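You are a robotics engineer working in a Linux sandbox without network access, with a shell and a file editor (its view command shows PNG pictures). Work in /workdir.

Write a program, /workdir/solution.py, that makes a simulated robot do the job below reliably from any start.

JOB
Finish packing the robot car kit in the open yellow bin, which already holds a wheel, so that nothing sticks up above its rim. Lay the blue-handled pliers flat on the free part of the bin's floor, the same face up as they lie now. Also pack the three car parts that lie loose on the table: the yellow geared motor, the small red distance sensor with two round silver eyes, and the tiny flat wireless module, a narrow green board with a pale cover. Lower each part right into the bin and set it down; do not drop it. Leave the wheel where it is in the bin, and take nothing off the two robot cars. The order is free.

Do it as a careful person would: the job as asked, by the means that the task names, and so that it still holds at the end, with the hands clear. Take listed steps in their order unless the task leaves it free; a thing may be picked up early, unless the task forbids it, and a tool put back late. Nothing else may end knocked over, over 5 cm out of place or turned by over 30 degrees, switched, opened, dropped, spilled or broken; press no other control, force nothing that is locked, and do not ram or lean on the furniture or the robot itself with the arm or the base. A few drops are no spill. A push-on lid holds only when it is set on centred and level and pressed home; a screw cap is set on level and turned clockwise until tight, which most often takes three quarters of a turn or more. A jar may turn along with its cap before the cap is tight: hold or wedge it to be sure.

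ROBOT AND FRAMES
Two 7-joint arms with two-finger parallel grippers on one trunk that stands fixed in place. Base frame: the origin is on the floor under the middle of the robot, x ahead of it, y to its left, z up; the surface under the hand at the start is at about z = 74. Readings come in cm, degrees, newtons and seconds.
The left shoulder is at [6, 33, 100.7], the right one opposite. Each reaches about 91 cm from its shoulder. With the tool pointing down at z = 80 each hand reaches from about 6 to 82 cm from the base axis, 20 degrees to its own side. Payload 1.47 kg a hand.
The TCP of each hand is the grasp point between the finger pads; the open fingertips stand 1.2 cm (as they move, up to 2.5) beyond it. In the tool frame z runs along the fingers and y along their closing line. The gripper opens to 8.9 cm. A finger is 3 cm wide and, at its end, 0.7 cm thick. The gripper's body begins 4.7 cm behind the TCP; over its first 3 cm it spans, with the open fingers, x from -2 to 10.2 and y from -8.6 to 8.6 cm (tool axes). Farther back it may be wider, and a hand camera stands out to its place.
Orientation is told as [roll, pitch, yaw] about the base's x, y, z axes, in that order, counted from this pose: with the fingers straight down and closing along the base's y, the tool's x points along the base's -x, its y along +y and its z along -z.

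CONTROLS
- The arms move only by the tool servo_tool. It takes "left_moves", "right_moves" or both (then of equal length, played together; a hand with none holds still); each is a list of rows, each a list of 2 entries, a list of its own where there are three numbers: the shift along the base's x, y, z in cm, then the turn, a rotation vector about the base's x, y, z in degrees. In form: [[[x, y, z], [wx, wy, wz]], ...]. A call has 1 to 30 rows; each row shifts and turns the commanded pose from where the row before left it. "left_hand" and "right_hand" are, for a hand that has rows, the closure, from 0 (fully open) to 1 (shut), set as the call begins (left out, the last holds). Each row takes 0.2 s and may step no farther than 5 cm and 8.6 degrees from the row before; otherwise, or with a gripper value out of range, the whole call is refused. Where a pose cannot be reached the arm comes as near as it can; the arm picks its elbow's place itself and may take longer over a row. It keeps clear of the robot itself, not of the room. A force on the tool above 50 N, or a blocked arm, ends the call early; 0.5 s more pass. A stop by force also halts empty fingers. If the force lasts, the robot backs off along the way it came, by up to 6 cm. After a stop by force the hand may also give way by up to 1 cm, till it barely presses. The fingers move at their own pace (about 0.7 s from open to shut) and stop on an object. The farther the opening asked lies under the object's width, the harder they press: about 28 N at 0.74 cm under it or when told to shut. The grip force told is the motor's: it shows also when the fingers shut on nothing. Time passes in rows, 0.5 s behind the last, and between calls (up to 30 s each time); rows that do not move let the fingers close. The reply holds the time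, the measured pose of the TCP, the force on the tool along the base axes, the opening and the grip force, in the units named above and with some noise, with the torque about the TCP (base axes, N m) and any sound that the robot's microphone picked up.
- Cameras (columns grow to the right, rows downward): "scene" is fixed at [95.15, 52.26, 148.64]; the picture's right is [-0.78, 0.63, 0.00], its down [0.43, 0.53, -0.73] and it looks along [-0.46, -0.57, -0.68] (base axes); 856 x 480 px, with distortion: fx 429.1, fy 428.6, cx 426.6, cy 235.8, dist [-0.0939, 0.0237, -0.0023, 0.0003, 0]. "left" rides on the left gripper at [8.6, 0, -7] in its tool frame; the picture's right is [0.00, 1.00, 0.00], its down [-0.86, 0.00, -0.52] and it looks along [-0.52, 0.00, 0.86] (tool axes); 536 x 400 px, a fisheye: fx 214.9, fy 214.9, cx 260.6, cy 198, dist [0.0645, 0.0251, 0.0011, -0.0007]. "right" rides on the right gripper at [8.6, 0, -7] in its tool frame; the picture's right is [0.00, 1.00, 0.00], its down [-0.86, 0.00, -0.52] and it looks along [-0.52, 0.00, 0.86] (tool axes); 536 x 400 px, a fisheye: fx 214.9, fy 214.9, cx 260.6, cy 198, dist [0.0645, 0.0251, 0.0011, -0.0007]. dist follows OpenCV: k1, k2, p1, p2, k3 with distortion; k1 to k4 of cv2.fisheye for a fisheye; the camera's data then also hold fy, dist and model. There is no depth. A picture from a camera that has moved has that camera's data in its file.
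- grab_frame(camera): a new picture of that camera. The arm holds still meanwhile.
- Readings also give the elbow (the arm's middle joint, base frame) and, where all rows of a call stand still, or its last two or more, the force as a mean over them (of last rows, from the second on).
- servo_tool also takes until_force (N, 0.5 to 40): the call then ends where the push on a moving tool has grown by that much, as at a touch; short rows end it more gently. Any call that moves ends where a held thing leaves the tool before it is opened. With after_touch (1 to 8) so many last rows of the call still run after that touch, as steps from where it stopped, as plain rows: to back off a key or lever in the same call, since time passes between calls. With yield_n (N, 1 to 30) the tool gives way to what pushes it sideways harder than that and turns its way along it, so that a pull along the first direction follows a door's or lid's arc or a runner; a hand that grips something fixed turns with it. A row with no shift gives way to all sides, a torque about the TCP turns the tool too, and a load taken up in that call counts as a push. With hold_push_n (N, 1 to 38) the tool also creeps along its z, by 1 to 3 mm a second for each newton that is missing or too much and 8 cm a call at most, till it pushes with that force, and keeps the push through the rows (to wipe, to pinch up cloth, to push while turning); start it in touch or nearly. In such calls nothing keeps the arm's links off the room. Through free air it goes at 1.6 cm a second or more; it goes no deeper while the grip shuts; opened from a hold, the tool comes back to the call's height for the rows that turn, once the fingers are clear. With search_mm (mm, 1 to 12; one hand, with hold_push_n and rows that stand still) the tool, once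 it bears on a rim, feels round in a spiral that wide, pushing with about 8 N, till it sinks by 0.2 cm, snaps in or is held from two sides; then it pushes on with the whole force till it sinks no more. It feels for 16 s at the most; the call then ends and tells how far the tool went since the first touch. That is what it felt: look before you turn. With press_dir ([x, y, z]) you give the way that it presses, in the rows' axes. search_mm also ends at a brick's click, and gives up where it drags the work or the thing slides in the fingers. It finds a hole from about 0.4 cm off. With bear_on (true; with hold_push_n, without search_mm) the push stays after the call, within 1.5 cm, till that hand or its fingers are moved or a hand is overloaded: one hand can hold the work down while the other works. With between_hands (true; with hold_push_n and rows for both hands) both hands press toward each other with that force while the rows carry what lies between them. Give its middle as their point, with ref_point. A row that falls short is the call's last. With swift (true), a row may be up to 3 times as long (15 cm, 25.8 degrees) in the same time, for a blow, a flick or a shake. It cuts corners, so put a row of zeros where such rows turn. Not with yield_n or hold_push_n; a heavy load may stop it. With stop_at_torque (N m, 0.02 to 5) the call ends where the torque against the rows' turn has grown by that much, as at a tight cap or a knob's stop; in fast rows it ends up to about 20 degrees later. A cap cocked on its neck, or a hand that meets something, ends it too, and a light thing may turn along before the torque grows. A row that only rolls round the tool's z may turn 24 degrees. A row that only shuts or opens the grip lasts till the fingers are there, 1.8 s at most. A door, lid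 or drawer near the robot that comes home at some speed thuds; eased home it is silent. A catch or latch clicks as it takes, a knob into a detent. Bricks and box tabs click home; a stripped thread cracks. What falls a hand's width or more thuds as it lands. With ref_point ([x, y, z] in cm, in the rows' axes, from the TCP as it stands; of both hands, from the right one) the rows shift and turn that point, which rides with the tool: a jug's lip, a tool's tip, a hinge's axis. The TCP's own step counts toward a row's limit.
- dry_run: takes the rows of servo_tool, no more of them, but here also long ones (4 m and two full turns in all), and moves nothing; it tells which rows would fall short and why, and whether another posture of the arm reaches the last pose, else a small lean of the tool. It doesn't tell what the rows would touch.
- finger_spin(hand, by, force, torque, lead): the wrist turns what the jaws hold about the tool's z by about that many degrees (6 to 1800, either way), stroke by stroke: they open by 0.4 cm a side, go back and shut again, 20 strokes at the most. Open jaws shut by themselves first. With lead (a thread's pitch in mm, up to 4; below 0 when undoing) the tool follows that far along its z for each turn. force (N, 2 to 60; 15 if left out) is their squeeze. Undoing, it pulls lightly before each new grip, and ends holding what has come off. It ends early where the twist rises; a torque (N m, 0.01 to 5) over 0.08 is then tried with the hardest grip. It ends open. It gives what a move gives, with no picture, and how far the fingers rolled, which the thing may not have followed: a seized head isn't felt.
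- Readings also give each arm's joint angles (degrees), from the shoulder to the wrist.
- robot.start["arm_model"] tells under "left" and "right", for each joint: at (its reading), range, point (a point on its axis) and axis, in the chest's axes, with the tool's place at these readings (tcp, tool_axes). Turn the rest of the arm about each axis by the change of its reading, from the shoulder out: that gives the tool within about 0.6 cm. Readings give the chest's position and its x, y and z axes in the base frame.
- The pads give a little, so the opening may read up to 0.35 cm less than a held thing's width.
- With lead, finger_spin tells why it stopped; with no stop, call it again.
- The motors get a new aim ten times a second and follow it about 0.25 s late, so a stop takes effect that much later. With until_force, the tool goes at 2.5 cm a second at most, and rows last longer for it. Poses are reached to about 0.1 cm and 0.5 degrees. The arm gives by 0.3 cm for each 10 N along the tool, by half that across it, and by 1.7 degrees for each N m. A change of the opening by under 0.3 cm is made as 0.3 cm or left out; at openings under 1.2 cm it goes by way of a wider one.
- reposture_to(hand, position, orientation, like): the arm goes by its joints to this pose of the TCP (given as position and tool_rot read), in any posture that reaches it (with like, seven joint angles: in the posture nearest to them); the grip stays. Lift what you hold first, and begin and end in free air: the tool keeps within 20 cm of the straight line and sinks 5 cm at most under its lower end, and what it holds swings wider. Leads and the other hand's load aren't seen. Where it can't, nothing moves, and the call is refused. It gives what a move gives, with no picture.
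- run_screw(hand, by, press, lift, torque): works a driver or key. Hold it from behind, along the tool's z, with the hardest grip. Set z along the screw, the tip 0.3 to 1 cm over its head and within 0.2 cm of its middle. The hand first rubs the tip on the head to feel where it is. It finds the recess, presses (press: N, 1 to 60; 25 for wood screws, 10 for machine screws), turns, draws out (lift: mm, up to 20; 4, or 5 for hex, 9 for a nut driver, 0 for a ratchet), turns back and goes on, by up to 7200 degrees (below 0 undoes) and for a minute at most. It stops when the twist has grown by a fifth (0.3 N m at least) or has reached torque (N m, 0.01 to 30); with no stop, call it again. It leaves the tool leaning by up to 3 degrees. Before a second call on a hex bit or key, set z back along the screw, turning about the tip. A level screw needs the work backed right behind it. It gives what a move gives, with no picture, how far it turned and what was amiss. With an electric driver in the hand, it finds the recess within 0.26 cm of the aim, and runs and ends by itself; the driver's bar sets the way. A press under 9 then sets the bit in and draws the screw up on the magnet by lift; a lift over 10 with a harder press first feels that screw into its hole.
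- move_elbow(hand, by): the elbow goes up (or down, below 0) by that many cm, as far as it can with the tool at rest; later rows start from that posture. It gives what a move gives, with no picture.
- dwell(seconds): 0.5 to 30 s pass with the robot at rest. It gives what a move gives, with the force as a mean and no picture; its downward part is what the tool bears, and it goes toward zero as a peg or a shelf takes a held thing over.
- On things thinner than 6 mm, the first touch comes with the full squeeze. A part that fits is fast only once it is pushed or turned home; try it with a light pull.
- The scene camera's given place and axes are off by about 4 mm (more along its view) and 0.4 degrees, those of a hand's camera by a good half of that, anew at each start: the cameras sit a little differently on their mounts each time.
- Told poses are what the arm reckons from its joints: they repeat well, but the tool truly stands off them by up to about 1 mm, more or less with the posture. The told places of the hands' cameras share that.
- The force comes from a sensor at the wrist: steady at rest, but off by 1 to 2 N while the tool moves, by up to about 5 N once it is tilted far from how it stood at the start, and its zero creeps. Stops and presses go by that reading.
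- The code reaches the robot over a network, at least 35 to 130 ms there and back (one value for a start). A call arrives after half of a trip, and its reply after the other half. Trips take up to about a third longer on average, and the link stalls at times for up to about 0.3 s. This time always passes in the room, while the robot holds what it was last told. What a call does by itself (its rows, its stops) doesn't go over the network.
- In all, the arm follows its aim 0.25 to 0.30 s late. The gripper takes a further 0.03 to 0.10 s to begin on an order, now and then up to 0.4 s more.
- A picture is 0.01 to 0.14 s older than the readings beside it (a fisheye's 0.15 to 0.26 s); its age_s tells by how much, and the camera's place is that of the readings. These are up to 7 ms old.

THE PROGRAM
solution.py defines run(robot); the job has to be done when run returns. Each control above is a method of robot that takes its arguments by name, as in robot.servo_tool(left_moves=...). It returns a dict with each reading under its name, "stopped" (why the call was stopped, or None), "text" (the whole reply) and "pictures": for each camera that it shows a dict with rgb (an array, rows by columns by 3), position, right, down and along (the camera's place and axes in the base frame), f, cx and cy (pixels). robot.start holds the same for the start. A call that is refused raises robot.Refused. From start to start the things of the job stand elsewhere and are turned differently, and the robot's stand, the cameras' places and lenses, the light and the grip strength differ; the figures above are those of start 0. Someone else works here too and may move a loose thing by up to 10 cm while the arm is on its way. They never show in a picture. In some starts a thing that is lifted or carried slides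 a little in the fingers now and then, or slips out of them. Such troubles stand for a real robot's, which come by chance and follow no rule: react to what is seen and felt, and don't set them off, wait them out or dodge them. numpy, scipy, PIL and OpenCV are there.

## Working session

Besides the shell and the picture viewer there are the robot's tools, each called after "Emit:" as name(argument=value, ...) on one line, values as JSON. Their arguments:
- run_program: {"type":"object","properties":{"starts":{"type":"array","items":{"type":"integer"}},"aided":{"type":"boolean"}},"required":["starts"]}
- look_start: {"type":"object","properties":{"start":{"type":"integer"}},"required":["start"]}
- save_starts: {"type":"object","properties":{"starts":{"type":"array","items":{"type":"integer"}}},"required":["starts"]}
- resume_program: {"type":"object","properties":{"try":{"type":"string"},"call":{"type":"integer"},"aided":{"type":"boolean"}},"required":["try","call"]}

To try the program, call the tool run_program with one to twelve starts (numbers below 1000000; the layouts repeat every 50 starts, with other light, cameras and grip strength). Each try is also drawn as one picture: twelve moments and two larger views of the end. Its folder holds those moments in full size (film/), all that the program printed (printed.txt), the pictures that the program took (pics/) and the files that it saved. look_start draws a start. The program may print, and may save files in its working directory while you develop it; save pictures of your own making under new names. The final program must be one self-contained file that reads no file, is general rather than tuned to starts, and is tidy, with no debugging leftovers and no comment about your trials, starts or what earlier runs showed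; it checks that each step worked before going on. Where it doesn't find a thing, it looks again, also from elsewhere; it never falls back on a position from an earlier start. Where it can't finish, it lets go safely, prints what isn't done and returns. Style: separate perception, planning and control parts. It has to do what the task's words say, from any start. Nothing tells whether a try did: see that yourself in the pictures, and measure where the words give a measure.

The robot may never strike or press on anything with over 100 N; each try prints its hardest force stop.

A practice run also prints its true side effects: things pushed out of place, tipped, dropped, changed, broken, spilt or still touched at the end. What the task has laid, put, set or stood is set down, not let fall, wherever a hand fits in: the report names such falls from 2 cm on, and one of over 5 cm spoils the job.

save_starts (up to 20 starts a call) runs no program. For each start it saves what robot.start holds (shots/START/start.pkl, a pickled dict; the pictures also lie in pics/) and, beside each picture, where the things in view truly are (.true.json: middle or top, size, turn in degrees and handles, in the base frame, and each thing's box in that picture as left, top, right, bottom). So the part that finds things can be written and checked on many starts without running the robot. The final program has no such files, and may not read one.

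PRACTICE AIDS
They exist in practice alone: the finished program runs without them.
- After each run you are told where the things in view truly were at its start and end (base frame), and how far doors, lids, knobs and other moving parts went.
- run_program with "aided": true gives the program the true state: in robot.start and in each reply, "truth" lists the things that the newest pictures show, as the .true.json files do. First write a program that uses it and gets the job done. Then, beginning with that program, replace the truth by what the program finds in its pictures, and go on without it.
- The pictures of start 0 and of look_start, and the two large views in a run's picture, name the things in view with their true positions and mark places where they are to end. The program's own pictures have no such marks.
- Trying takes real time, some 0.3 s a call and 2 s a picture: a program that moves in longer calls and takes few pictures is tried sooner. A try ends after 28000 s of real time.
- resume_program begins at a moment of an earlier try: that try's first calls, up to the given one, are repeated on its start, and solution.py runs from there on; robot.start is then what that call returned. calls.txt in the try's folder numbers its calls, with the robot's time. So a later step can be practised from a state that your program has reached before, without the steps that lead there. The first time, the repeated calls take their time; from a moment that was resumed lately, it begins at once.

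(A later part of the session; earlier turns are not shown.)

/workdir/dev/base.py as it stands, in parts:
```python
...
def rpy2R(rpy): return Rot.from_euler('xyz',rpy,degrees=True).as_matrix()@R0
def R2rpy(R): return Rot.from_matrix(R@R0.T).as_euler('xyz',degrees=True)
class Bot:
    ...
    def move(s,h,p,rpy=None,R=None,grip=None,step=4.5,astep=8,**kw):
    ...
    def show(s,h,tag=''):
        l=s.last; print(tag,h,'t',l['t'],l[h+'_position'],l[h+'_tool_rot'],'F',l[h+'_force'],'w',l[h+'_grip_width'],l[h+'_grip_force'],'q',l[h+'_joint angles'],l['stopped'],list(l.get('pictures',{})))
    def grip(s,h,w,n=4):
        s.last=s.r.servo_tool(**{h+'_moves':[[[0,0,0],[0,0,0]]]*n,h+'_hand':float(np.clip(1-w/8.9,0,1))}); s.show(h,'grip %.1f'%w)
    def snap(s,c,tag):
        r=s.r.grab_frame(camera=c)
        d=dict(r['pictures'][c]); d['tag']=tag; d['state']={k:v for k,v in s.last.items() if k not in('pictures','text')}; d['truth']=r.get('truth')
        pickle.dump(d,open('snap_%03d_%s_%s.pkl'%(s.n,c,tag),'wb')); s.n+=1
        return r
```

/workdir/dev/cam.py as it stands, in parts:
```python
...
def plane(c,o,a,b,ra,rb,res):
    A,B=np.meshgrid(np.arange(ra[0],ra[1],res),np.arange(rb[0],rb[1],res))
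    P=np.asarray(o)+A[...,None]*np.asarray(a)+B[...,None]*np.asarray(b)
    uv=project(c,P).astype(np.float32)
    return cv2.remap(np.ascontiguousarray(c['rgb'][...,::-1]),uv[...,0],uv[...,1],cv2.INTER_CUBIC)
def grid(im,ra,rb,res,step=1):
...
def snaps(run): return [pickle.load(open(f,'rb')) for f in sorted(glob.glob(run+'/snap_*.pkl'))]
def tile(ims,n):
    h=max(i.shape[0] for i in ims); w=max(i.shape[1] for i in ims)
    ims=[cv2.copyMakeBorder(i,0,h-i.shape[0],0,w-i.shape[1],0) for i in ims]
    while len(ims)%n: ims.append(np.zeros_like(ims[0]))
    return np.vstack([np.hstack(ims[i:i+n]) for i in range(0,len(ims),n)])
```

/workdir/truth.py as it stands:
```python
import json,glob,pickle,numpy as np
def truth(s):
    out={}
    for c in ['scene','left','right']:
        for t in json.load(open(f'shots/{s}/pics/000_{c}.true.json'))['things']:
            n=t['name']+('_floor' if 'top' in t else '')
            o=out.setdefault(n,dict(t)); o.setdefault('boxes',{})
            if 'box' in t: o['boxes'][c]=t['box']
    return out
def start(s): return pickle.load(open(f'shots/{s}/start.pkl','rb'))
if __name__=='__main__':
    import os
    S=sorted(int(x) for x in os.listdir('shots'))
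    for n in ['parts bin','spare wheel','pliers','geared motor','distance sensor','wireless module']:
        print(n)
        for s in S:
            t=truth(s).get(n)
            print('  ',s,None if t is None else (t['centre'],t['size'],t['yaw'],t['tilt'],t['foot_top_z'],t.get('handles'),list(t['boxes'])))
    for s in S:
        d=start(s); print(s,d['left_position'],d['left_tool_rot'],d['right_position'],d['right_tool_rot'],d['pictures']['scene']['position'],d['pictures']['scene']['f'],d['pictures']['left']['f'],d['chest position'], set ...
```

View /tmp/a.png

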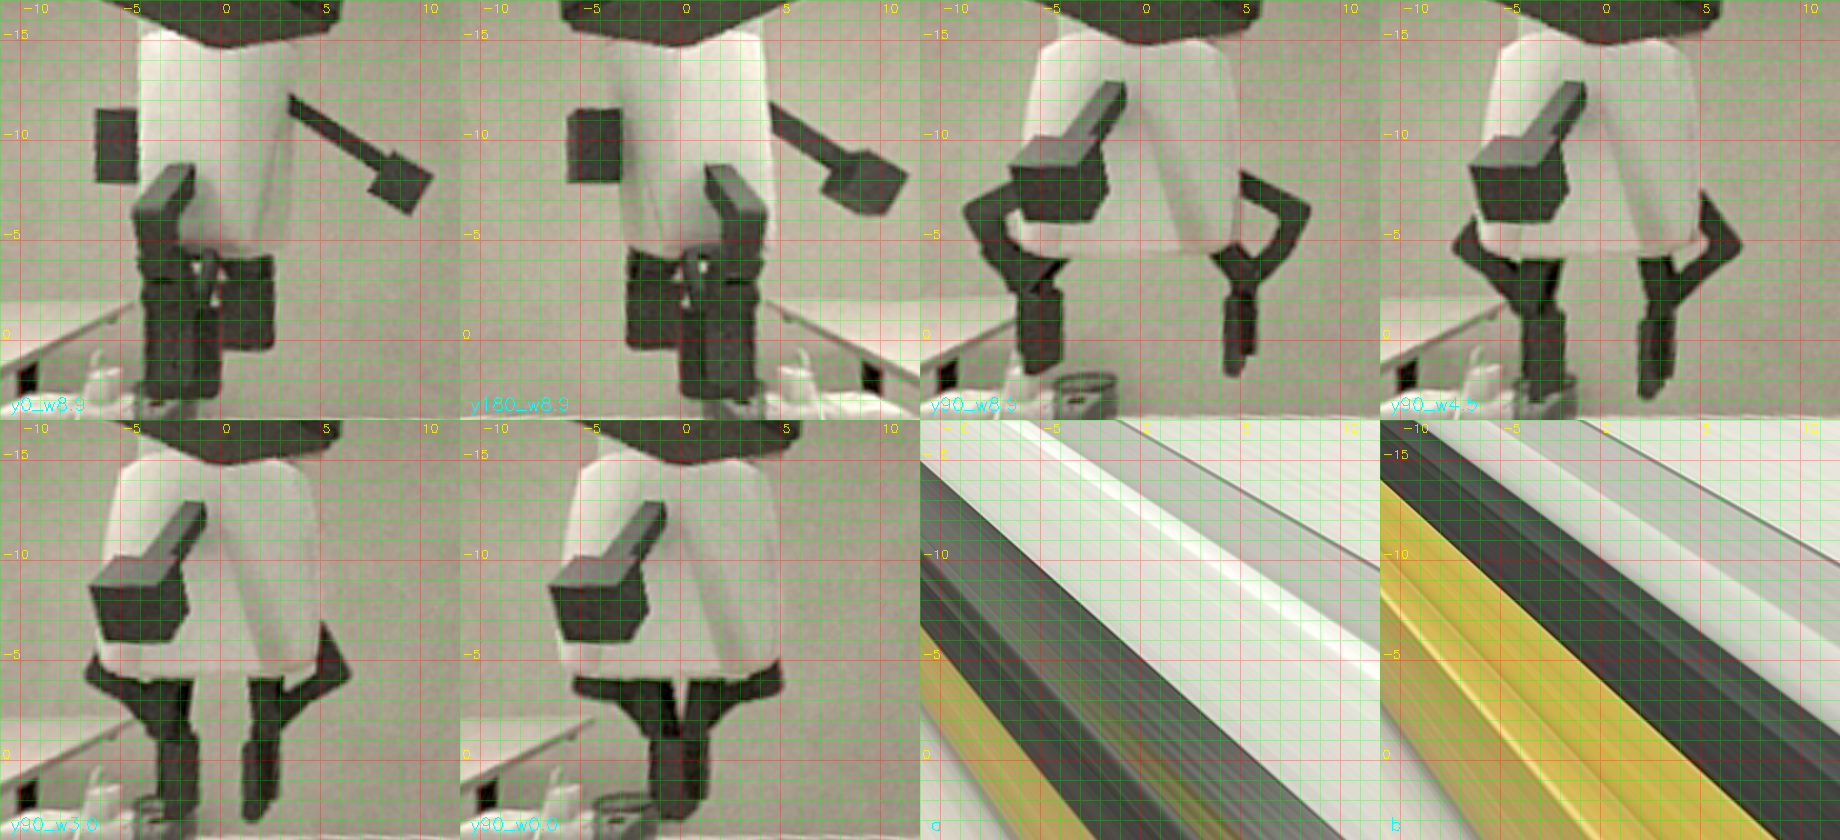

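```bash
cd /workdir
cd dev; python3 -c "
from cam import *
from base import *
S=snaps('../runs/003_start0')
ims=[]
def obj(i,c,yaw,z,ra,rb,res=0.025):
    a=np.radians(yaw); im=plane(S[i],[c[0],c[1],z],[np.cos(a),np.sin(a),0],[np.sin(a),-np.cos(a),0],ra,rb,res)
    return grid(im,ra,rb,res)
a=obj(18,(70.7,2.8),136,75.2,(-10,10),(-4,4))
b=obj(13,(70.7,2.8),136,75.2,(-10,10),(-4,4))
c=[obj(14,(76,24.9),48,74.4,(-5,5),(-4,4)),obj(16,(44.5,-20.7),-82,75.8,(-5,5),(-4,4)),obj(18,(79.8,-9.9),125,75,(-5,5),(-4,4)),obj(13,(79.8,-9.9),125,75,(-5,5),(-4,4))]
d=[grid(plane(S[i],[46,10,z],[0,1,0],[1,0,0],(-16,16),(-10,10),0.04),(-16,16),(-10,10),0.04) for i,z in ((10,86.5),(10,74.4))]
cv2.imwrite('/tmp/a.png',np.vstack([np.hstack([a,b]),np.hstack(c),np.hstack(d)]))
"
```

```text
(no output)
```

View /tmp/a.png

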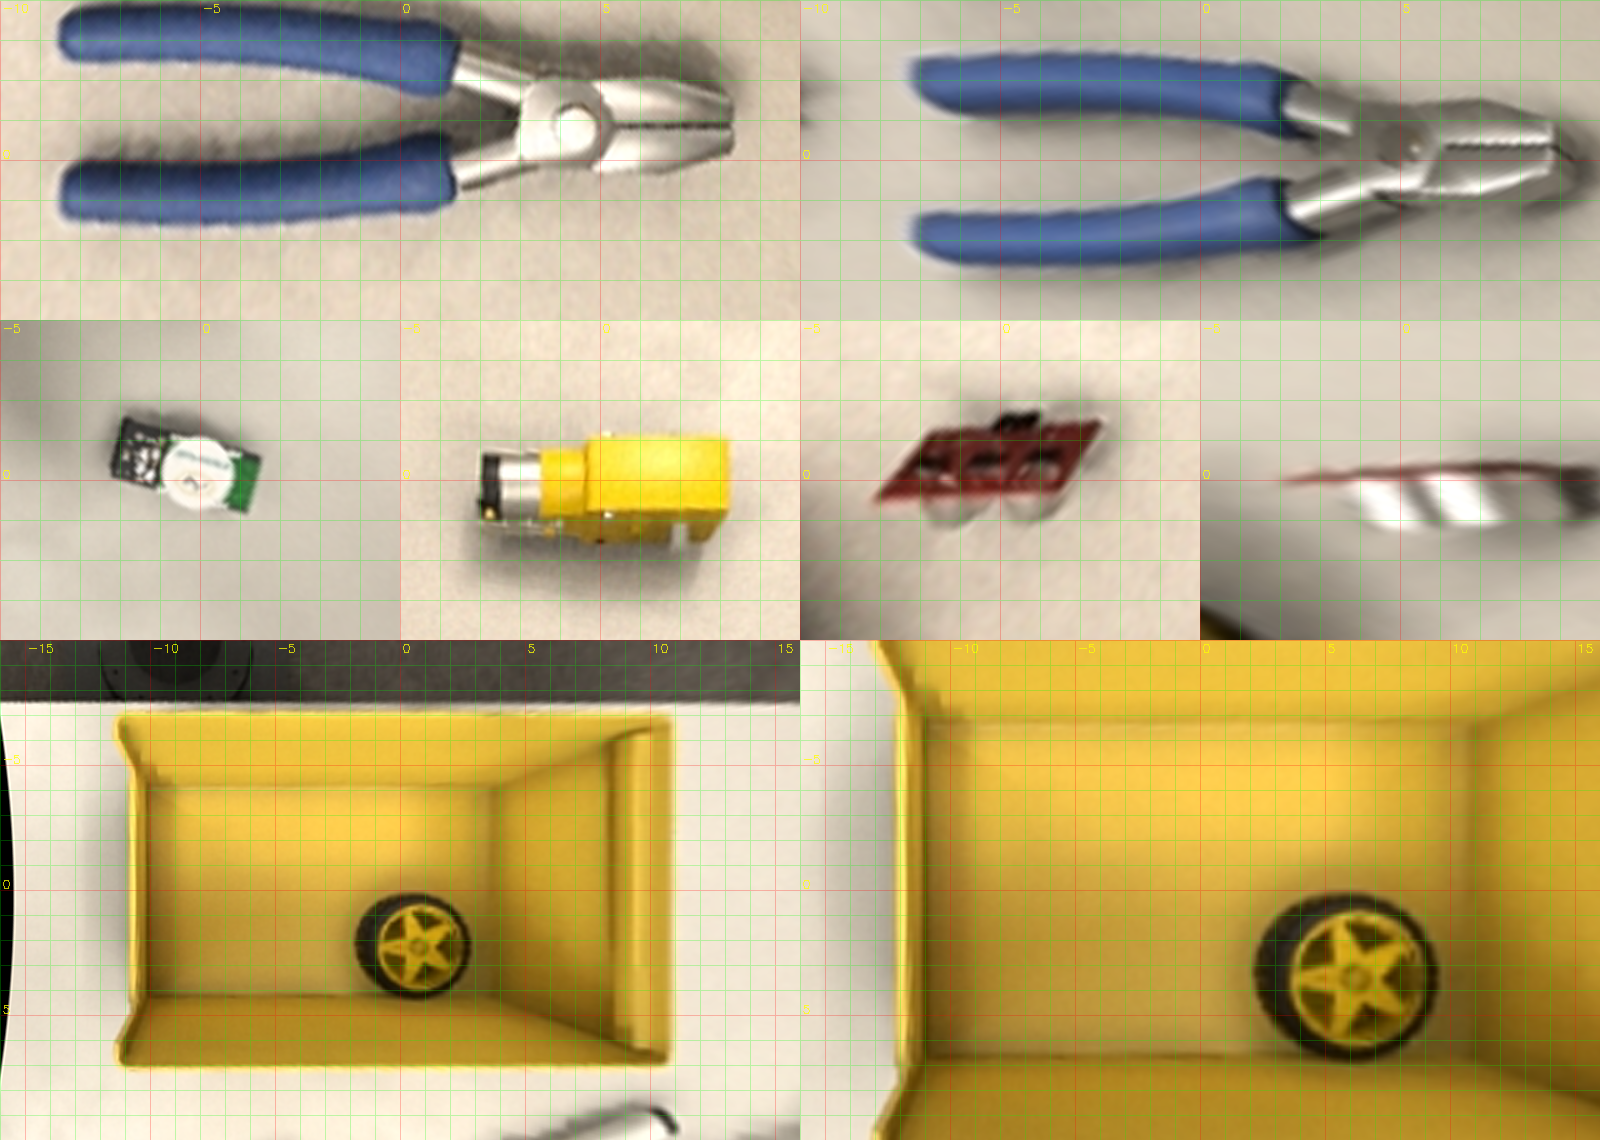

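```bash
cd /workdir; cat >> dev/base.py <<'E'

class Chain:
    def __init__(s,start,h):
        m=start['arm_model'][h]; C=np.array(start['chest axes']).T; o=np.array(start['chest position'])
        s.at=np.radians(m['at']); s.lim=np.radians(m['range']); s.pt=np.array(m['point'])@C.T+o; s.ax=np.array(m['axis'])@C.T
        s.ax/=np.linalg.norm(s.ax,axis=1)[:,None]
        s.tcp=C@np.array(m['tcp'])+o; s.R=Rot.from_matrix(C@np.array(m['tool_axes']).T).as_matrix()
    def fk(s,q):
        M=np.eye(3); t=np.zeros(3); P=np.zeros((7,3)); A=np.zeros((7,3))
        Rs=Rot.from_rotvec(s.ax*(q-s.at)[:,None]).as_matrix()
        for i in range(7):
            P[i]=M@s.pt[i]+t; A[i]=M@s.ax[i]; M=M@Rs[i]; t=P[i]-M@s.pt[i]
        return M@s.tcp+t, M@s.R, P, A
    def ik(s,p,R,q0=None):
        from scipy.optimize import least_squares
        d=np.array(p)-s.pt[0]; az=np.arctan2(d[1],d[0])*s.ax[0][2]
        best=None
        for q7 in ((-2,0,2) if q0 is None else (None,)):
            q=np.array([az,0.3*1,0,1.6,0,1.2,q7]) if q0 is None else np.array(q0)
            def f(q):
                a,B,_,_=s.fk(q); return np.r_[a-p,20*Rot.from_matrix(B@R.T).as_rotvec(),0.05*q[2]]
            r=least_squares(f,np.clip(q,s.lim[:,0]+.06,s.lim[:,1]-.06),bounds=(s.lim[:,0]+.05,s.lim[:,1]-.05),max_nfev=60)
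            if best is None or r.cost<best.cost: best=r
        return best.x,np.linalg.norm(best.fun[:6])
def repo(b,h,p,rpy=None,R=None):
    if R is None: R=rpy2R(rpy)
    if not hasattr(b,'ch'): b.ch={k:Chain(b.r.start,k) for k in('left','right')}
    q,e=b.ch[h].ik(np.array(p,float),R)
    try:
        b.last=b.r.reposture_to(hand=h,position=[float(x) for x in p],orientation=R2rpy(R).tolist(),like=np.degrees(q).tolist())
        b.show(h,'repo %s want %s e %.2f'%(p,np.degrees(q).round(),e))
    except b.r.Refused as x: print('REFUSED',p,rpy,np.degrees(q).round(),e,x)
Bot.repo=repo
def thing(r,n):
    for t in r.get('truth',[]):
        if t['name']==n and 'centre' in t: return t
E
cat > solution.py <<'E'
import sys,os
sys.path.insert(0,'/workdir/dev')
def run(robot):
    from base import Bot, rpy2R, Rot, thing
    import numpy as np
    b=Bot(robot)
    b.repo('left',[46,16,104],[0,0,0])
    R=Rot.from_euler('z',31,degrees=True).as_matrix()@rpy2R([90,0,0])
    b.repo('right',[50.3,-6,110],R=R)
    b.grip('left',2.5)
    for yaw in (0,45,90,135,180,225,270):
        b.move('left',[46,16,104],[0,0,yaw])
        b.snap('right','y%d'%yaw)
    b.repo('left',[40,35,110],[0,0,90])
    b.repo('right',[46,-14,92],[0,0,-90]); b.snap('right','bin')
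    b.move('right',[46,-14,84],[0,0,-180]); b.snap('right','bin')
    b.move('right',[46,-12,82],[0,0,-270]); b.snap('right','bin')
    b.move('right',[46,-8,95],[0,0,-270]); b.snap('right','bin')
    b.repo('right',[35,-30,110],[0,0,-90])
    b.repo('left',[58,8,95],[0,0,180]); b.snap('left','bin')
    b.move('left',[46,6,92],[0,0,90]); b.snap('left','bin')
    b.grip('left',2.0)
    def tell():
        r=b.snap('left','in'); t=thing(r,'parts bin'); print('   bin',t and (t['centre'],t['yaw'],t['tilt']))
    b.move('left',[46,6,77.5],[0,0,90],until_force=4); tell()
    for dx in (0.4,0.7,1.0,1.3):
        b.move('left',[46+dx,6,77.5],[0,0,90],until_force=8); tell()
    b.move('left',[46.7,6,77.5],[0,0,90])
    for y in (4,3,2,1,0.5):
        b.move('left',[46.7,y,77.5],[0,0,90],until_force=8); tell()
    b.move('left',[46.7,6,80],[0,0,90])
    for y in (11,12,13,14,15,16):
        b.move('left',[46.7,y,80],[0,0,90],until_force=8); tell()
    b.move('left',[46.7,8,80],[0,0,90])
    b.move('left',[46.7,8,95],[0,0,90])
E
```

```text
(no output)
```

Emit:
run_program(starts=[0], aided=true)

```text
start 0: the program ran to its end; ended at 81 s after 68 calls; force stops 0; side effects: none; picture: runs/004_start0/film.png
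truly, at the start (base frame, cm): pliers middle [70.7, 2.8, 74.8], turned 136.0 degrees; parts bin top [46.0, 10.0, 74.4], turned 0.0 degrees; wireless module middle [76.0, 24.9, 74.3], turned 48.0 degrees; parts bin middle [46.0, 10.0, 80.2], turned 0.0 degrees; geared motor middle [44.5, -20.7, 75.1], turned -172.0 degrees; distance sensor middle [79.8, -9.9, 74.9], turned 125.0 degrees; spare wheel middle [49.4, 15.5, 75.6], turned -90.0 degrees
truly, at the end (base frame, cm): pliers middle [70.7, 2.8, 74.8], turned 136.0 degrees; parts bin top [46.3, 9.9, 74.4], turned 1.0 degrees; wireless module middle [76.0, 24.9, 74.3], turned 48.0 degrees; parts bin middle [46.3, 9.9, 80.2], turned 1.0 degrees; geared motor middle [44.5, -20.7, 75.1], turned -172.0 degrees; distance sensor middle [79.8, -9.9, 74.9], turned 125.0 degrees; spare wheel middle [49.7, 15.5, 75.6], turned -89.0 degrees; marker pen middle [63.0, 26.0, 74.9], turned -70.0 degrees; insulating tape middle [69.0, -9.0, 74.9], turned -90.0 degrees; empty tape core middle [63.5, -15.5, 74.9], turned -90.0 degrees; tester plunger middle [67.5, -22.3, 75.9], slid to -0.0 (shut 0.0, open 0.8); cross screwdriver middle [62.5, 43.0, 75.5], turned -78.0 degrees
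truly, parts that move: tester plunger slides from 0 (shut) to 8 (open) mm: -0 at the start, -0 to -0 on the way, -0 at the end; drive wheel turns from 0 (shut) to 360 (open) degrees: -0 at the start, -0 to -0 on the way, -0 at the end
.95 0.1 q [24.0, 23.5, 11.5, 121.5, -7.2, 35.8, -49.5] None []
   bin ([46.3, 9.9, 80.2], 1.0, 0)
move [46.7  3.  77.5] left t 66.0 [46.75, 3.09, 77.48] [0.0, -0.2, 89.6] F [0.3, 0.1, -0.2] w 1.95 0.0 q [25.1, 24.3, 11.4, 120.2, -8.2, 36.3, -48.3] None []
   bin ([46.3, 9.9, 80.2], 1.0, 0)
move [46.7  2.  77.5] left t 67.1 [46.61, 2.0, 77.5] [0.3, 0.2, 90.1] F [0.3, 0.0, -0.1] w 1.95 0.0 q [25.7, 25.2, 11.8, 118.8, -7.7, 36.8, -47.3] None []
   bin ([46.3, 9.9, 80.2], 1.0, 0)
move [46.7  1.  77.5] left t 68.1 [46.79, 0.91, 77.51] [-0.4, 0.2, 90.1] F [0.4, -0.2, -0.1] w 1.95 0.1 q [27.0, 26.0, 11.5, 117.5, -8.6, 36.8, -45.6] None []
   bin ([46.3, 9.9, 80.2], 1.0, 0)
move [46.7  0.5 77.5] left t 69.0 [46.64, 0.59, 77.47] [0.0, -0.1, 90.1] F [0.1, 0.1, -0.4] w 1.95 0.1 q [27.4, 26.4, 11.6, 116.8, -8.7, 37.6, -45.2] None []
   bin ([46.3, 9.9, 80.2], 1.0, 0)
move [46.7  6.  80. ] left t 70.2 [46.69, 6.0, 80.0] [0.1, -0.2, 90.0] F [0.2, -0.1, -0.1] w 1.95 0.0 q [21.8, 18.5, 12.0, 123.8, -6.3, 38.4, -51.9] None []
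move [46.7 11.  80. ] left t 72.9 [46.75, 10.98, 80.06] [0.0, -0.2, 90.0] F [0.3, -0.6, 0.2] w 1.95 0.1 q [17.3, 14.5, 11.1, 129.5, -4.9, 36.4, -58.0] None []
   bin ([46.3, 9.9, 80.2], 1.0, 0)
move [46.7 12.  80. ] left t 74.0 [46.7, 12.02, 79.98] [0.0, 0.5, 90.0] F [0.2, -0.5, -0.2] w 1.95 0.0 q [16.0, 13.6, 11.1, 131.2, -3.7, 35.3, -60.3] None []
   bin ([46.3, 9.9, 80.2], 1.0, 0)
move [46.7 13.  80. ] left t 75.0 [46.7, 12.95, 79.98] [0.0, -0.2, 89.9] F [0.0, -0.2, 0.0] w 1.95 0.1 q [15.6, 13.1, 10.6, 131.7, -4.3, 35.6, -60.7] None []
   bin ([46.3, 9.9, 80.2], 1.0, 0)
move [46.7 14.  80. ] left t 76.2 [46.71, 13.97, 80.05] [0.0, -0.2, 89.9] F [0.0, 0.0, 0.1] w 1.95 0.1 q [14.7, 12.3, 10.3, 132.6, -4.0, 35.4, -62.1] None []
   bin ([46.3, 9.9, 80.2], 1.0, 0)
move [46.7 15.  80. ] left t 77.3 [46.69, 15.0, 79.97] [-0.1, 0.5, 89.9] F [0.4, -0.1, -0.1] w 1.95 0.1 q [13.4, 11.6, 10.2, 134.0, -2.8, 34.4, -64.4] None []
   bin ([46.3, 9.9, 80.2], 1.0, 0)
move [46.7 16.  80. ] left t 78.4 [46.72, 16.06, 80.02] [0.1, -0.2, 89.9] F [0.5, -0.1, -0.2] w 1.95 0.0 q [12.9, 11.1, 9.6, 134.4, -3.5, 34.9, -64.9] None []
   bin ([46.3, 9.9, 80.2], 1.0, 0)
move [46.7  8.  80. ] left t 79.4 [46.71, 7.99, 80.0] [0.1, -0.2, 90.3] F [0.4, 0.2, -0.2] w 1.95 0.0 q [19.5, 16.9, 12.2, 126.2, -6.1, 37.5, -53.7] None []
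move [46.7  8.  95. ] left t 80.8 [46.66, 7.99, 94.96] [-0.3, 0.1, 90.1] F [0.2, 0.0, -0.1] w 1.95 0.2 q [17.8, 2.3, 14.0, 117.3, -0.7, 60.2, -57.7] None []
```

```bash
cd /workdir; R=$(ls -d runs/* | tail -1); echo $R; cut -c1-220 $R/printed.txt | sed 's/None \[\]//'
```

```text
runs/004_start0
repo [46, 16, 104] want [  23.   -9.   -0.  114.   -0.   74. -157.] e 0.00 left t 2.2 [46.01, 15.99, 103.98] [0.2, -0.1, -0.1] F [-0.1, -0.1, 0.3] w 8.88 0.2 q [23.0, -8.6, 0.1, 114.3, -0.2, 74.3, -156.9] 
repo [50.3, -6, 110] want [  3.  27.  -0.  93.  75. 114. 147.] e 0.00 right t 8.7 [50.32, -5.96, 110.01] [90.0, -0.3, 31.0] F [0.1, -0.1, 0.0] w 8.88 0.1 q [2.1, 27.1, 1.1, 92.7, 74.8, 113.8, 146.9] 
grip 2.5 left t 10.7 [45.98, 15.98, 103.99] [-0.1, 0.1, 0.0] F [-0.1, 0.0, 0.1] w 2.49 0.1 q [23.0, -8.6, 0.0, 114.3, 0.1, 74.4, -157.1] 
move [ 46  16 104] left t 11.4 [45.98, 15.98, 103.99] [-0.1, 0.1, 0.0] F [-0.1, 0.1, 0.1] w 2.49 0.0 q [23.0, -8.6, 0.0, 114.3, 0.1, 74.4, -157.1] 
move [ 46  16 104] left t 13.3 [46.0, 16.02, 103.99] [0.3, -0.2, 45.1] F [0.2, 0.0, -0.2] w 2.49 0.0 q [20.1, -8.5, 2.8, 114.1, 0.1, 74.6, -112.1] 
move [ 46  16 104] left t 15.2 [46.02, 15.99, 104.08] [0.0, -0.3, 89.8] F [0.0, -0.1, 0.0] w 2.49 0.0 q [17.1, -8.5, 5.6, 114.0, 0.6, 74.6, -67.7] 
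move [ 46  16 104] left t 17.0 [46.03, 16.05, 103.95] [-0.3, 0.3, 135.1] F [0.1, -0.3, -0.2] w 2.49 0.2 q [14.0, -9.0, 8.3, 114.7, 1.2, 73.8, -23.0] 
move [ 46  16 104] left t 18.9 [45.94, 15.93, 104.06] [0.1, 0.2, -179.7] F [-0.2, -0.3, 0.2] w 2.49 0.1 q [11.0, -9.0, 11.3, 114.5, 1.8, 74.2, 21.9] 
move [ 46  16 104] left t 20.8 [46.01, 16.02, 103.97] [0.3, -0.1, -135.4] F [0.3, -0.1, -0.2] w 2.49 0.0 q [7.8, -9.1, 14.0, 114.5, 2.5, 74.1, 65.5] 
move [ 46  16 104] left t 22.6 [46.0, 16.06, 103.98] [-0.1, -0.1, -89.9] F [0.0, 0.1, -0.1] w 2.49 0.0 q [4.6, -9.0, 16.9, 114.2, 2.8, 74.5, 110.7] 
repo [40, 35, 110] want [ -3. -26.   0. 120.  -0.  86. -93.] e 0.00 left t 27.5 [40.01, 35.0, 110.05] [-0.2, 0.1, 90.0] F [0.1, -0.1, -0.3] w 2.49 0.2 q [-3.0, -26.4, -0.3, 120.2, -0.1, 86.0, -93.2] 
repo [46, -14, 92] want [ 25.  -2.  -0. 127.  -0.  55. -65.] e 0.00 right t 32.5 [45.97, -14.01, 91.96] [-0.1, 0.0, -90.0] F [-0.3, 0.0, -0.1] w 8.88 0.0 q [18.0, -1.9, 7.3, 127.3, 0.4, 54.7, -64.9] 
move [ 46 -14  84] right t 35.7 [45.94, -14.01, 84.08] [0.2, 0.0, 179.9] F [0.3, -0.3, 0.2] w 8.88 0.0 q [19.2, 5.9, 6.3, 132.7, -1.2, 41.6, 26.4] 
move [ 46 -12  82] right t 38.7 [46.13, -11.98, 82.04] [0.1, -0.1, 90.2] F [0.2, -0.2, 0.2] w 8.88 0.0 q [27.2, 10.1, 0.4, 131.3, 0.0, 38.7, 117.4] 
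move [46 -8 95] right t 40.1 [45.95, -7.96, 95.02] [-0.2, 0.0, 89.8] F [0.2, -0.2, 0.3] w 8.88 0.1 q [29.4, 1.2, 2.8, 118.4, -0.2, 60.2, 122.4] 
repo [35, -30, 110] want [  6. -36.  -0. 127.  -0.  89. -84.] e 0.00 right t 45.0 [34.98, -29.98, 109.96] [0.0, -0.3, -89.9] F [0.1, -0.1, 0.1] w 8.88 0.0 q [7.1, -35.7, -0.6, 126.8, -0.6, 88.9, -83.5] 
repo [58, 8, 95] want [26. 21.  0. 92. -0. 67. 26.] e 0.00 left t 48.2 [58.05, 7.97, 94.97] [0.0, -0.2, -179.8] F [0.3, 0.2, 0.5] w 2.49 0.1 q [25.3, 21.7, 0.5, 91.4, -0.1, 67.0, 25.9] 
move [46  6 92] left t 51.3 [46.03, 6.05, 92.03] [-0.4, 0.1, 89.8] F [0.1, 0.1, -0.2] w 2.49 0.0 q [21.6, 5.1, 12.7, 119.1, -1.5, 55.6, -55.2] 
grip 2.0 left t 52.9 [46.04, 6.06, 92.02] [-0.3, 0.1, 89.8] F [0.1, 0.1, -0.2] w 1.95 0.0 q [21.6, 5.2, 12.7, 119.1, -1.5, 55.6, -55.1] 
move [46.   6.  77.5] left t 59.3 [45.96, 6.06, 77.5] [0.1, 0.1, 89.8] F [0.1, -0.2, -0.3] w 1.95 0.0 q [22.6, 20.8, 11.3, 125.8, -6.9, 34.1, -51.3] 
   bin ([46.0, 10.0, 80.2], 0.0, 0)
move [46.4  6.  77.5] left t 60.2 [46.4, 5.95, 77.51] [0.1, 0.1, 90.3] F [0.3, -0.3, -0.1] w 1.95 0.1 q [22.6, 21.4, 11.1, 124.8, -6.9, 34.5, -51.0] 
   bin ([46.0, 10.0, 80.2], 0.0, 0)
move [46.7  6.  77.5] left t 61.0 [46.67, 5.99, 77.5] [0.1, 0.1, 89.8] F [0.2, -0.1, -0.1] w 1.95 0.0 q [22.4, 21.7, 11.1, 124.3, -7.0, 34.6, -51.7] 
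   bin ([46.0, 10.0, 80.2], 0.0, 0)
move [47.   6.  77.5] left t 61.9 [47.01, 6.05, 77.45] [-0.1, -0.2, 90.1] F [-0.8, 0.1, 0.3] w 1.95 0.1 q [22.6, 22.1, 10.8, 123.7, -7.4, 34.8, -51.2] 
   bin ([46.1, 10.0, 80.2], 0.0, 0)
move [47.3  6.  77.5] left t 62.7 [47.32, 6.0, 77.52] [-0.1, -0.1, 90.1] F [-0.5, -0.3, -0.4] w 1.95 0.1 q [22.5, 22.4, 10.7, 123.1, -7.5, 35.0, -51.4] 
   bin ([46.3, 9.9, 80.2], 1.0, 0)
move [46.7  6.  77.5] left t 63.6 [46.69, 5.98, 77.52] [-0.1, -0.2, 90.0] F [0.5, 0.2, -0.1] w 1.95 0.0 q [22.7, 21.7, 10.9, 124.3, -7.4, 34.6, -51.0] 
move [46.7  4.  77.5] left t 65.0 [46.68, 3.96, 77.5] [0.3, 0.2, 90.1] F [0.4, -0.1, -0.2] w 1.95 0.1 q [24.0, 23.5, 11.5, 121.5, -7.2, 35.8, -49.5] 
   bin ([46.3, 9.9, 80.2], 1.0, 0)
move [46.7  3.  77.5] left t 66.0 [46.75, 3.09, 77.48] [0.0, -0.2, 89.6] F [0.3, 0.1, -0.2] w 1.95 0.0 q [25.1, 24.3, 11.4, 120.2, -8.2, 36.3, -48.3] 
   bin ([46.3, 9.9, 80.2], 1.0, 0)
move [46.7  2.  77.5] left t 67.1 [46.61, 2.0, 77.5] [0.3, 0.2, 90.1] F [0.3, 0.0, -0.1] w 1.95 0.0 q [25.7, 25.2, 11.8, 118.8, -7.7, 36.8, -47.3] 
   bin ([46.3, 9.9, 80.2], 1.0, 0)
move [46.7  1.  77.5] left t 68.1 [46.79, 0.91, 77.51] [-0.4, 0.2, 90.1] F [0.4, -0.2, -0.1] w 1.95 0.1 q [27.0, 26.0, 11.5, 117.5, -8.6, 36.8, -45.6] 
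   bin ([46.3, 9.9, 80.2], 1.0, 0)
move [46.7  0.5 77.5] left t 69.0 [46.64, 0.59, 77.47] [0.0, -0.1, 90.1] F [0.1, 0.1, -0.4] w 1.95 0.1 q [27.4, 26.4, 11.6, 116.8, -8.7, 37.6, -45.2] 
   bin ([46.3, 9.9, 80.2], 1.0, 0)
move [46.7  6.  80. ] left t 70.2 [46.69, 6.0, 80.0] [0.1, -0.2, 90.0] F [0.2, -0.1, -0.1] w 1.95 0.0 q [21.8, 18.5, 12.0, 123.8, -6.3, 38.4, -51.9] 
move [46.7 11.  80. ] left t 72.9 [46.75, 10.98, 80.06] [0.0, -0.2, 90.0] F [0.3, -0.6, 0.2] w 1.95 0.1 q [17.3, 14.5, 11.1, 129.5, -4.9, 36.4, -58.0] 
   bin ([46.3, 9.9, 80.2], 1.0, 0)
move [46.7 12.  80. ] left t 74.0 [46.7, 12.02, 79.98] [0.0, 0.5, 90.0] F [0.2, -0.5, -0.2] w 1.95 0.0 q [16.0, 13.6, 11.1, 131.2, -3.7, 35.3, -60.3] 
   bin ([46.3, 9.9, 80.2], 1.0, 0)
move [46.7 13.  80. ] left t 75.0 [46.7, 12.95, 79.98] [0.0, -0.2, 89.9] F [0.0, -0.2, 0.0] w 1.95 0.1 q [15.6, 13.1, 10.6, 131.7, -4.3, 35.6, -60.7] 
   bin ([46.3, 9.9, 80.2], 1.0, 0)
move [46.7 14.  80. ] left t 76.2 [46.71, 13.97, 80.05] [0.0, -0.2, 89.9] F [0.0, 0.0, 0.1] w 1.95 0.1 q [14.7, 12.3, 10.3, 132.6, -4.0, 35.4, -62.1] 
   bin ([46.3, 9.9, 80.2], 1.0, 0)
move [46.7 15.  80. ] left t 77.3 [46.69, 15.0, 79.97] [-0.1, 0.5, 89.9] F [0.4, -0.1, -0.1] w 1.95 0.1 q [13.4, 11.6, 10.2, 134.0, -2.8, 34.4, -64.4] 
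   bin ([46.3, 9.9, 80.2], 1.0, 0)
move [46.7 16.  80. ] left t 78.4 [46.72, 16.06, 80.02] [0.1, -0.2, 89.9] F [0.5, -0.1, -0.2] w 1.95 0.0 q [12.9, 11.1, 9.6, 134.4, -3.5, 34.9, -64.9] 
   bin ([46.3, 9.9, 80.2], 1.0, 0)
move [46.7  8.  80. ] left t 79.4 [46.71, 7.99, 80.0] [0.1, -0.2, 90.3] F [0.4, 0.2, -0.2] w 1.95 0.0 q [19.5, 16.9, 12.2, 126.2, -6.1, 37.5, -53.7] 
move [46.7  8.  95. ] left t 80.8 [46.66, 7.99, 94.96] [-0.3, 0.1, 90.1] F [0.2, 0.0, -0.1] w 1.95 0.2 q [17.8, 2.3, 14.0, 117.3, -0.7, 60.2, -57.7] 
```

```bash
cd /workdir/dev; python3 -c "
from cam import *
from base import *
S=snaps('../runs/004_start0')
ims=[]
for i,ax in [(0,0),(4,0),(2,1),(6,1)]:
    s=S[i]; st=s['state']; p=np.array(st['left_position']); R=rpy2R(st['left_tool_rot'])
    print(R.T@(np.array(s['position'])-p))
    im=plane(s,p,R[:,ax],R[:,2],(-8,12),(-19,4),0.045)
    im=(255*(im/255.)**0.7).astype(np.uint8)
    im=grid(im,(-8,12),(-19,4),0.045); cv2.putText(im,s['tag'],(10,490),0,0.6,(255,255,0)); ims.append(im)
a=tile(ims,4)
b=tile([S[i]['rgb'][...,::-1] for i in (8,9,11,12,13,22)],3)
cv2.imwrite('/tmp/a.png',tile([a,b],1)[:,:1780])
"
```

```text
[ -0.70963165 -32.39032011  -5.88472481]
[ 0.61116249 32.34371088 -5.80146077]
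[32.35635468 -0.79305806 -6.01949922]
[-32.46150758   0.63307621  -5.89446689]
```

View /tmp/a.png

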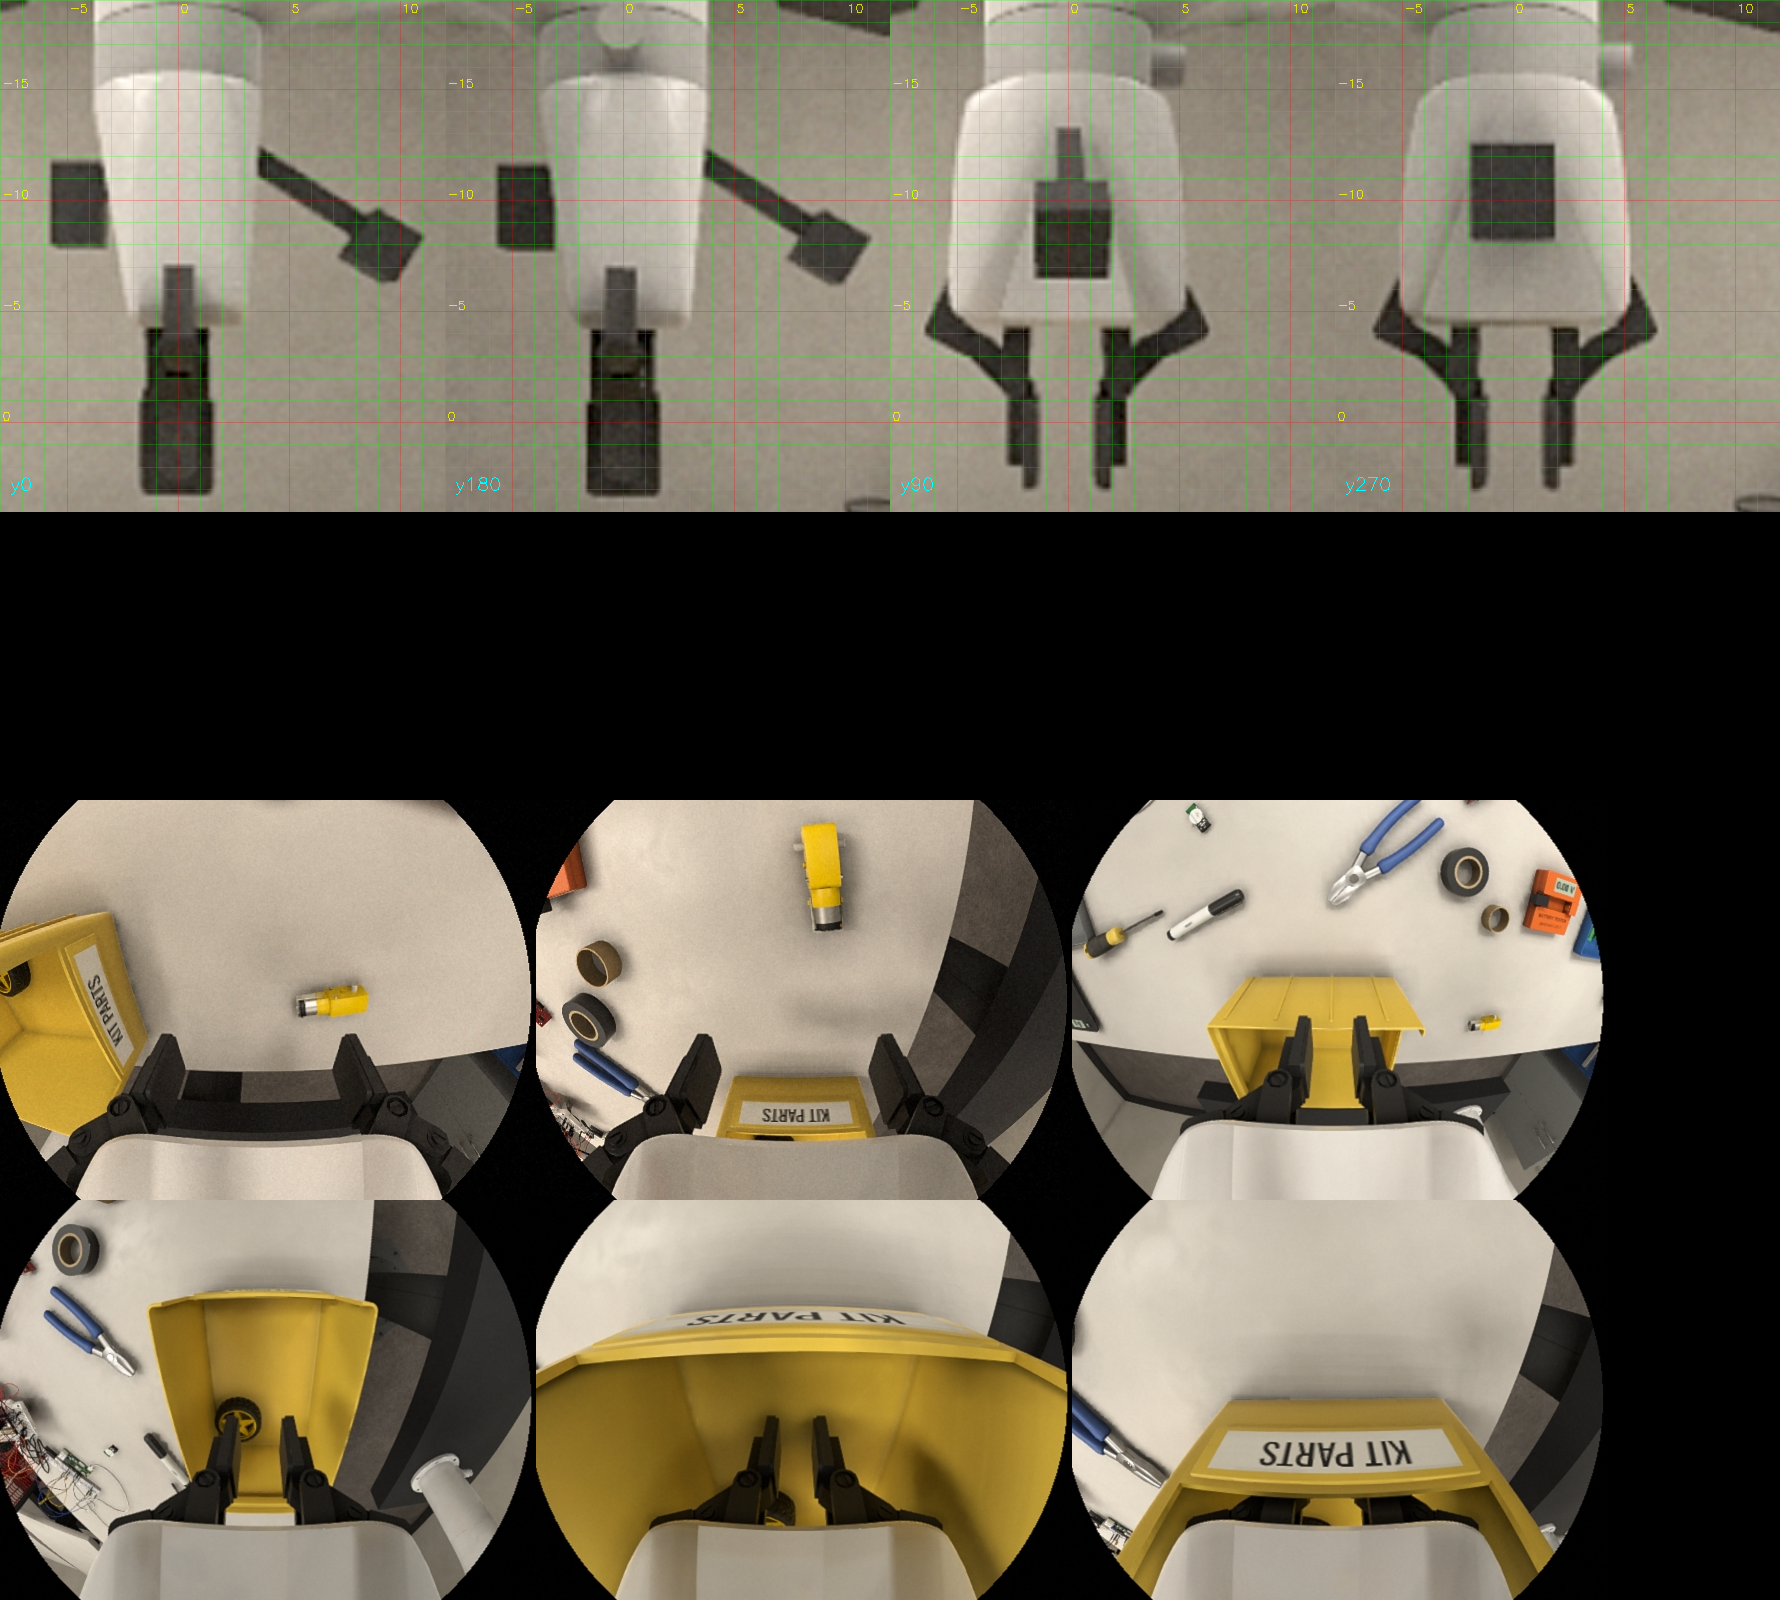

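```bash
cd /workdir
cd dev; python3 -c "
from cam import *
S=snaps('../runs/004_start0'); S3=snaps('../runs/003_start0')
ims=[]
def v(s,o,a,b,ra,rb,res=0.05):
    return grid(plane(s,o,a,b,ra,rb,res),ra,rb,res)
ims.append(v(S[10],[46,10-11.4,74],[1,0,0],[0,0,-1],(-10,10),(-14,2)))
ims.append(v(S3[0],[46,10-11.4,74],[1,0,0],[0,0,-1],(-10,10),(-14,2)))
ims.append(v(S[11],[46+7.2,10,74],[0,1,0],[0,0,-1],(-14,14),(-14,2)))
a=np.hstack(ims)
ims=[v(S3[11],[46+7.0,10,74],[0,1,0],[0,0,-1],(-14,14),(-14,2)),v(S3[10],[46,10+11.1,74],[1,0,0],[0,0,-1],(-10,10),(-14,2)),v(S[12],[46,10+11.1,74],[1,0,0],[0,0,-1],(-10,10),(-14,2))]
b=np.hstack(ims)
ims=[v(s,[46,10,86.3],[0,1,0],[1,0,0],(-14,14),(-9,9),0.06) for s in (S3[10],S3[11],S[12])]
cv2.imwrite('/tmp/a.png',tile([a,b,np.hstack(ims)],1))
"
```

```text
(no output)
```

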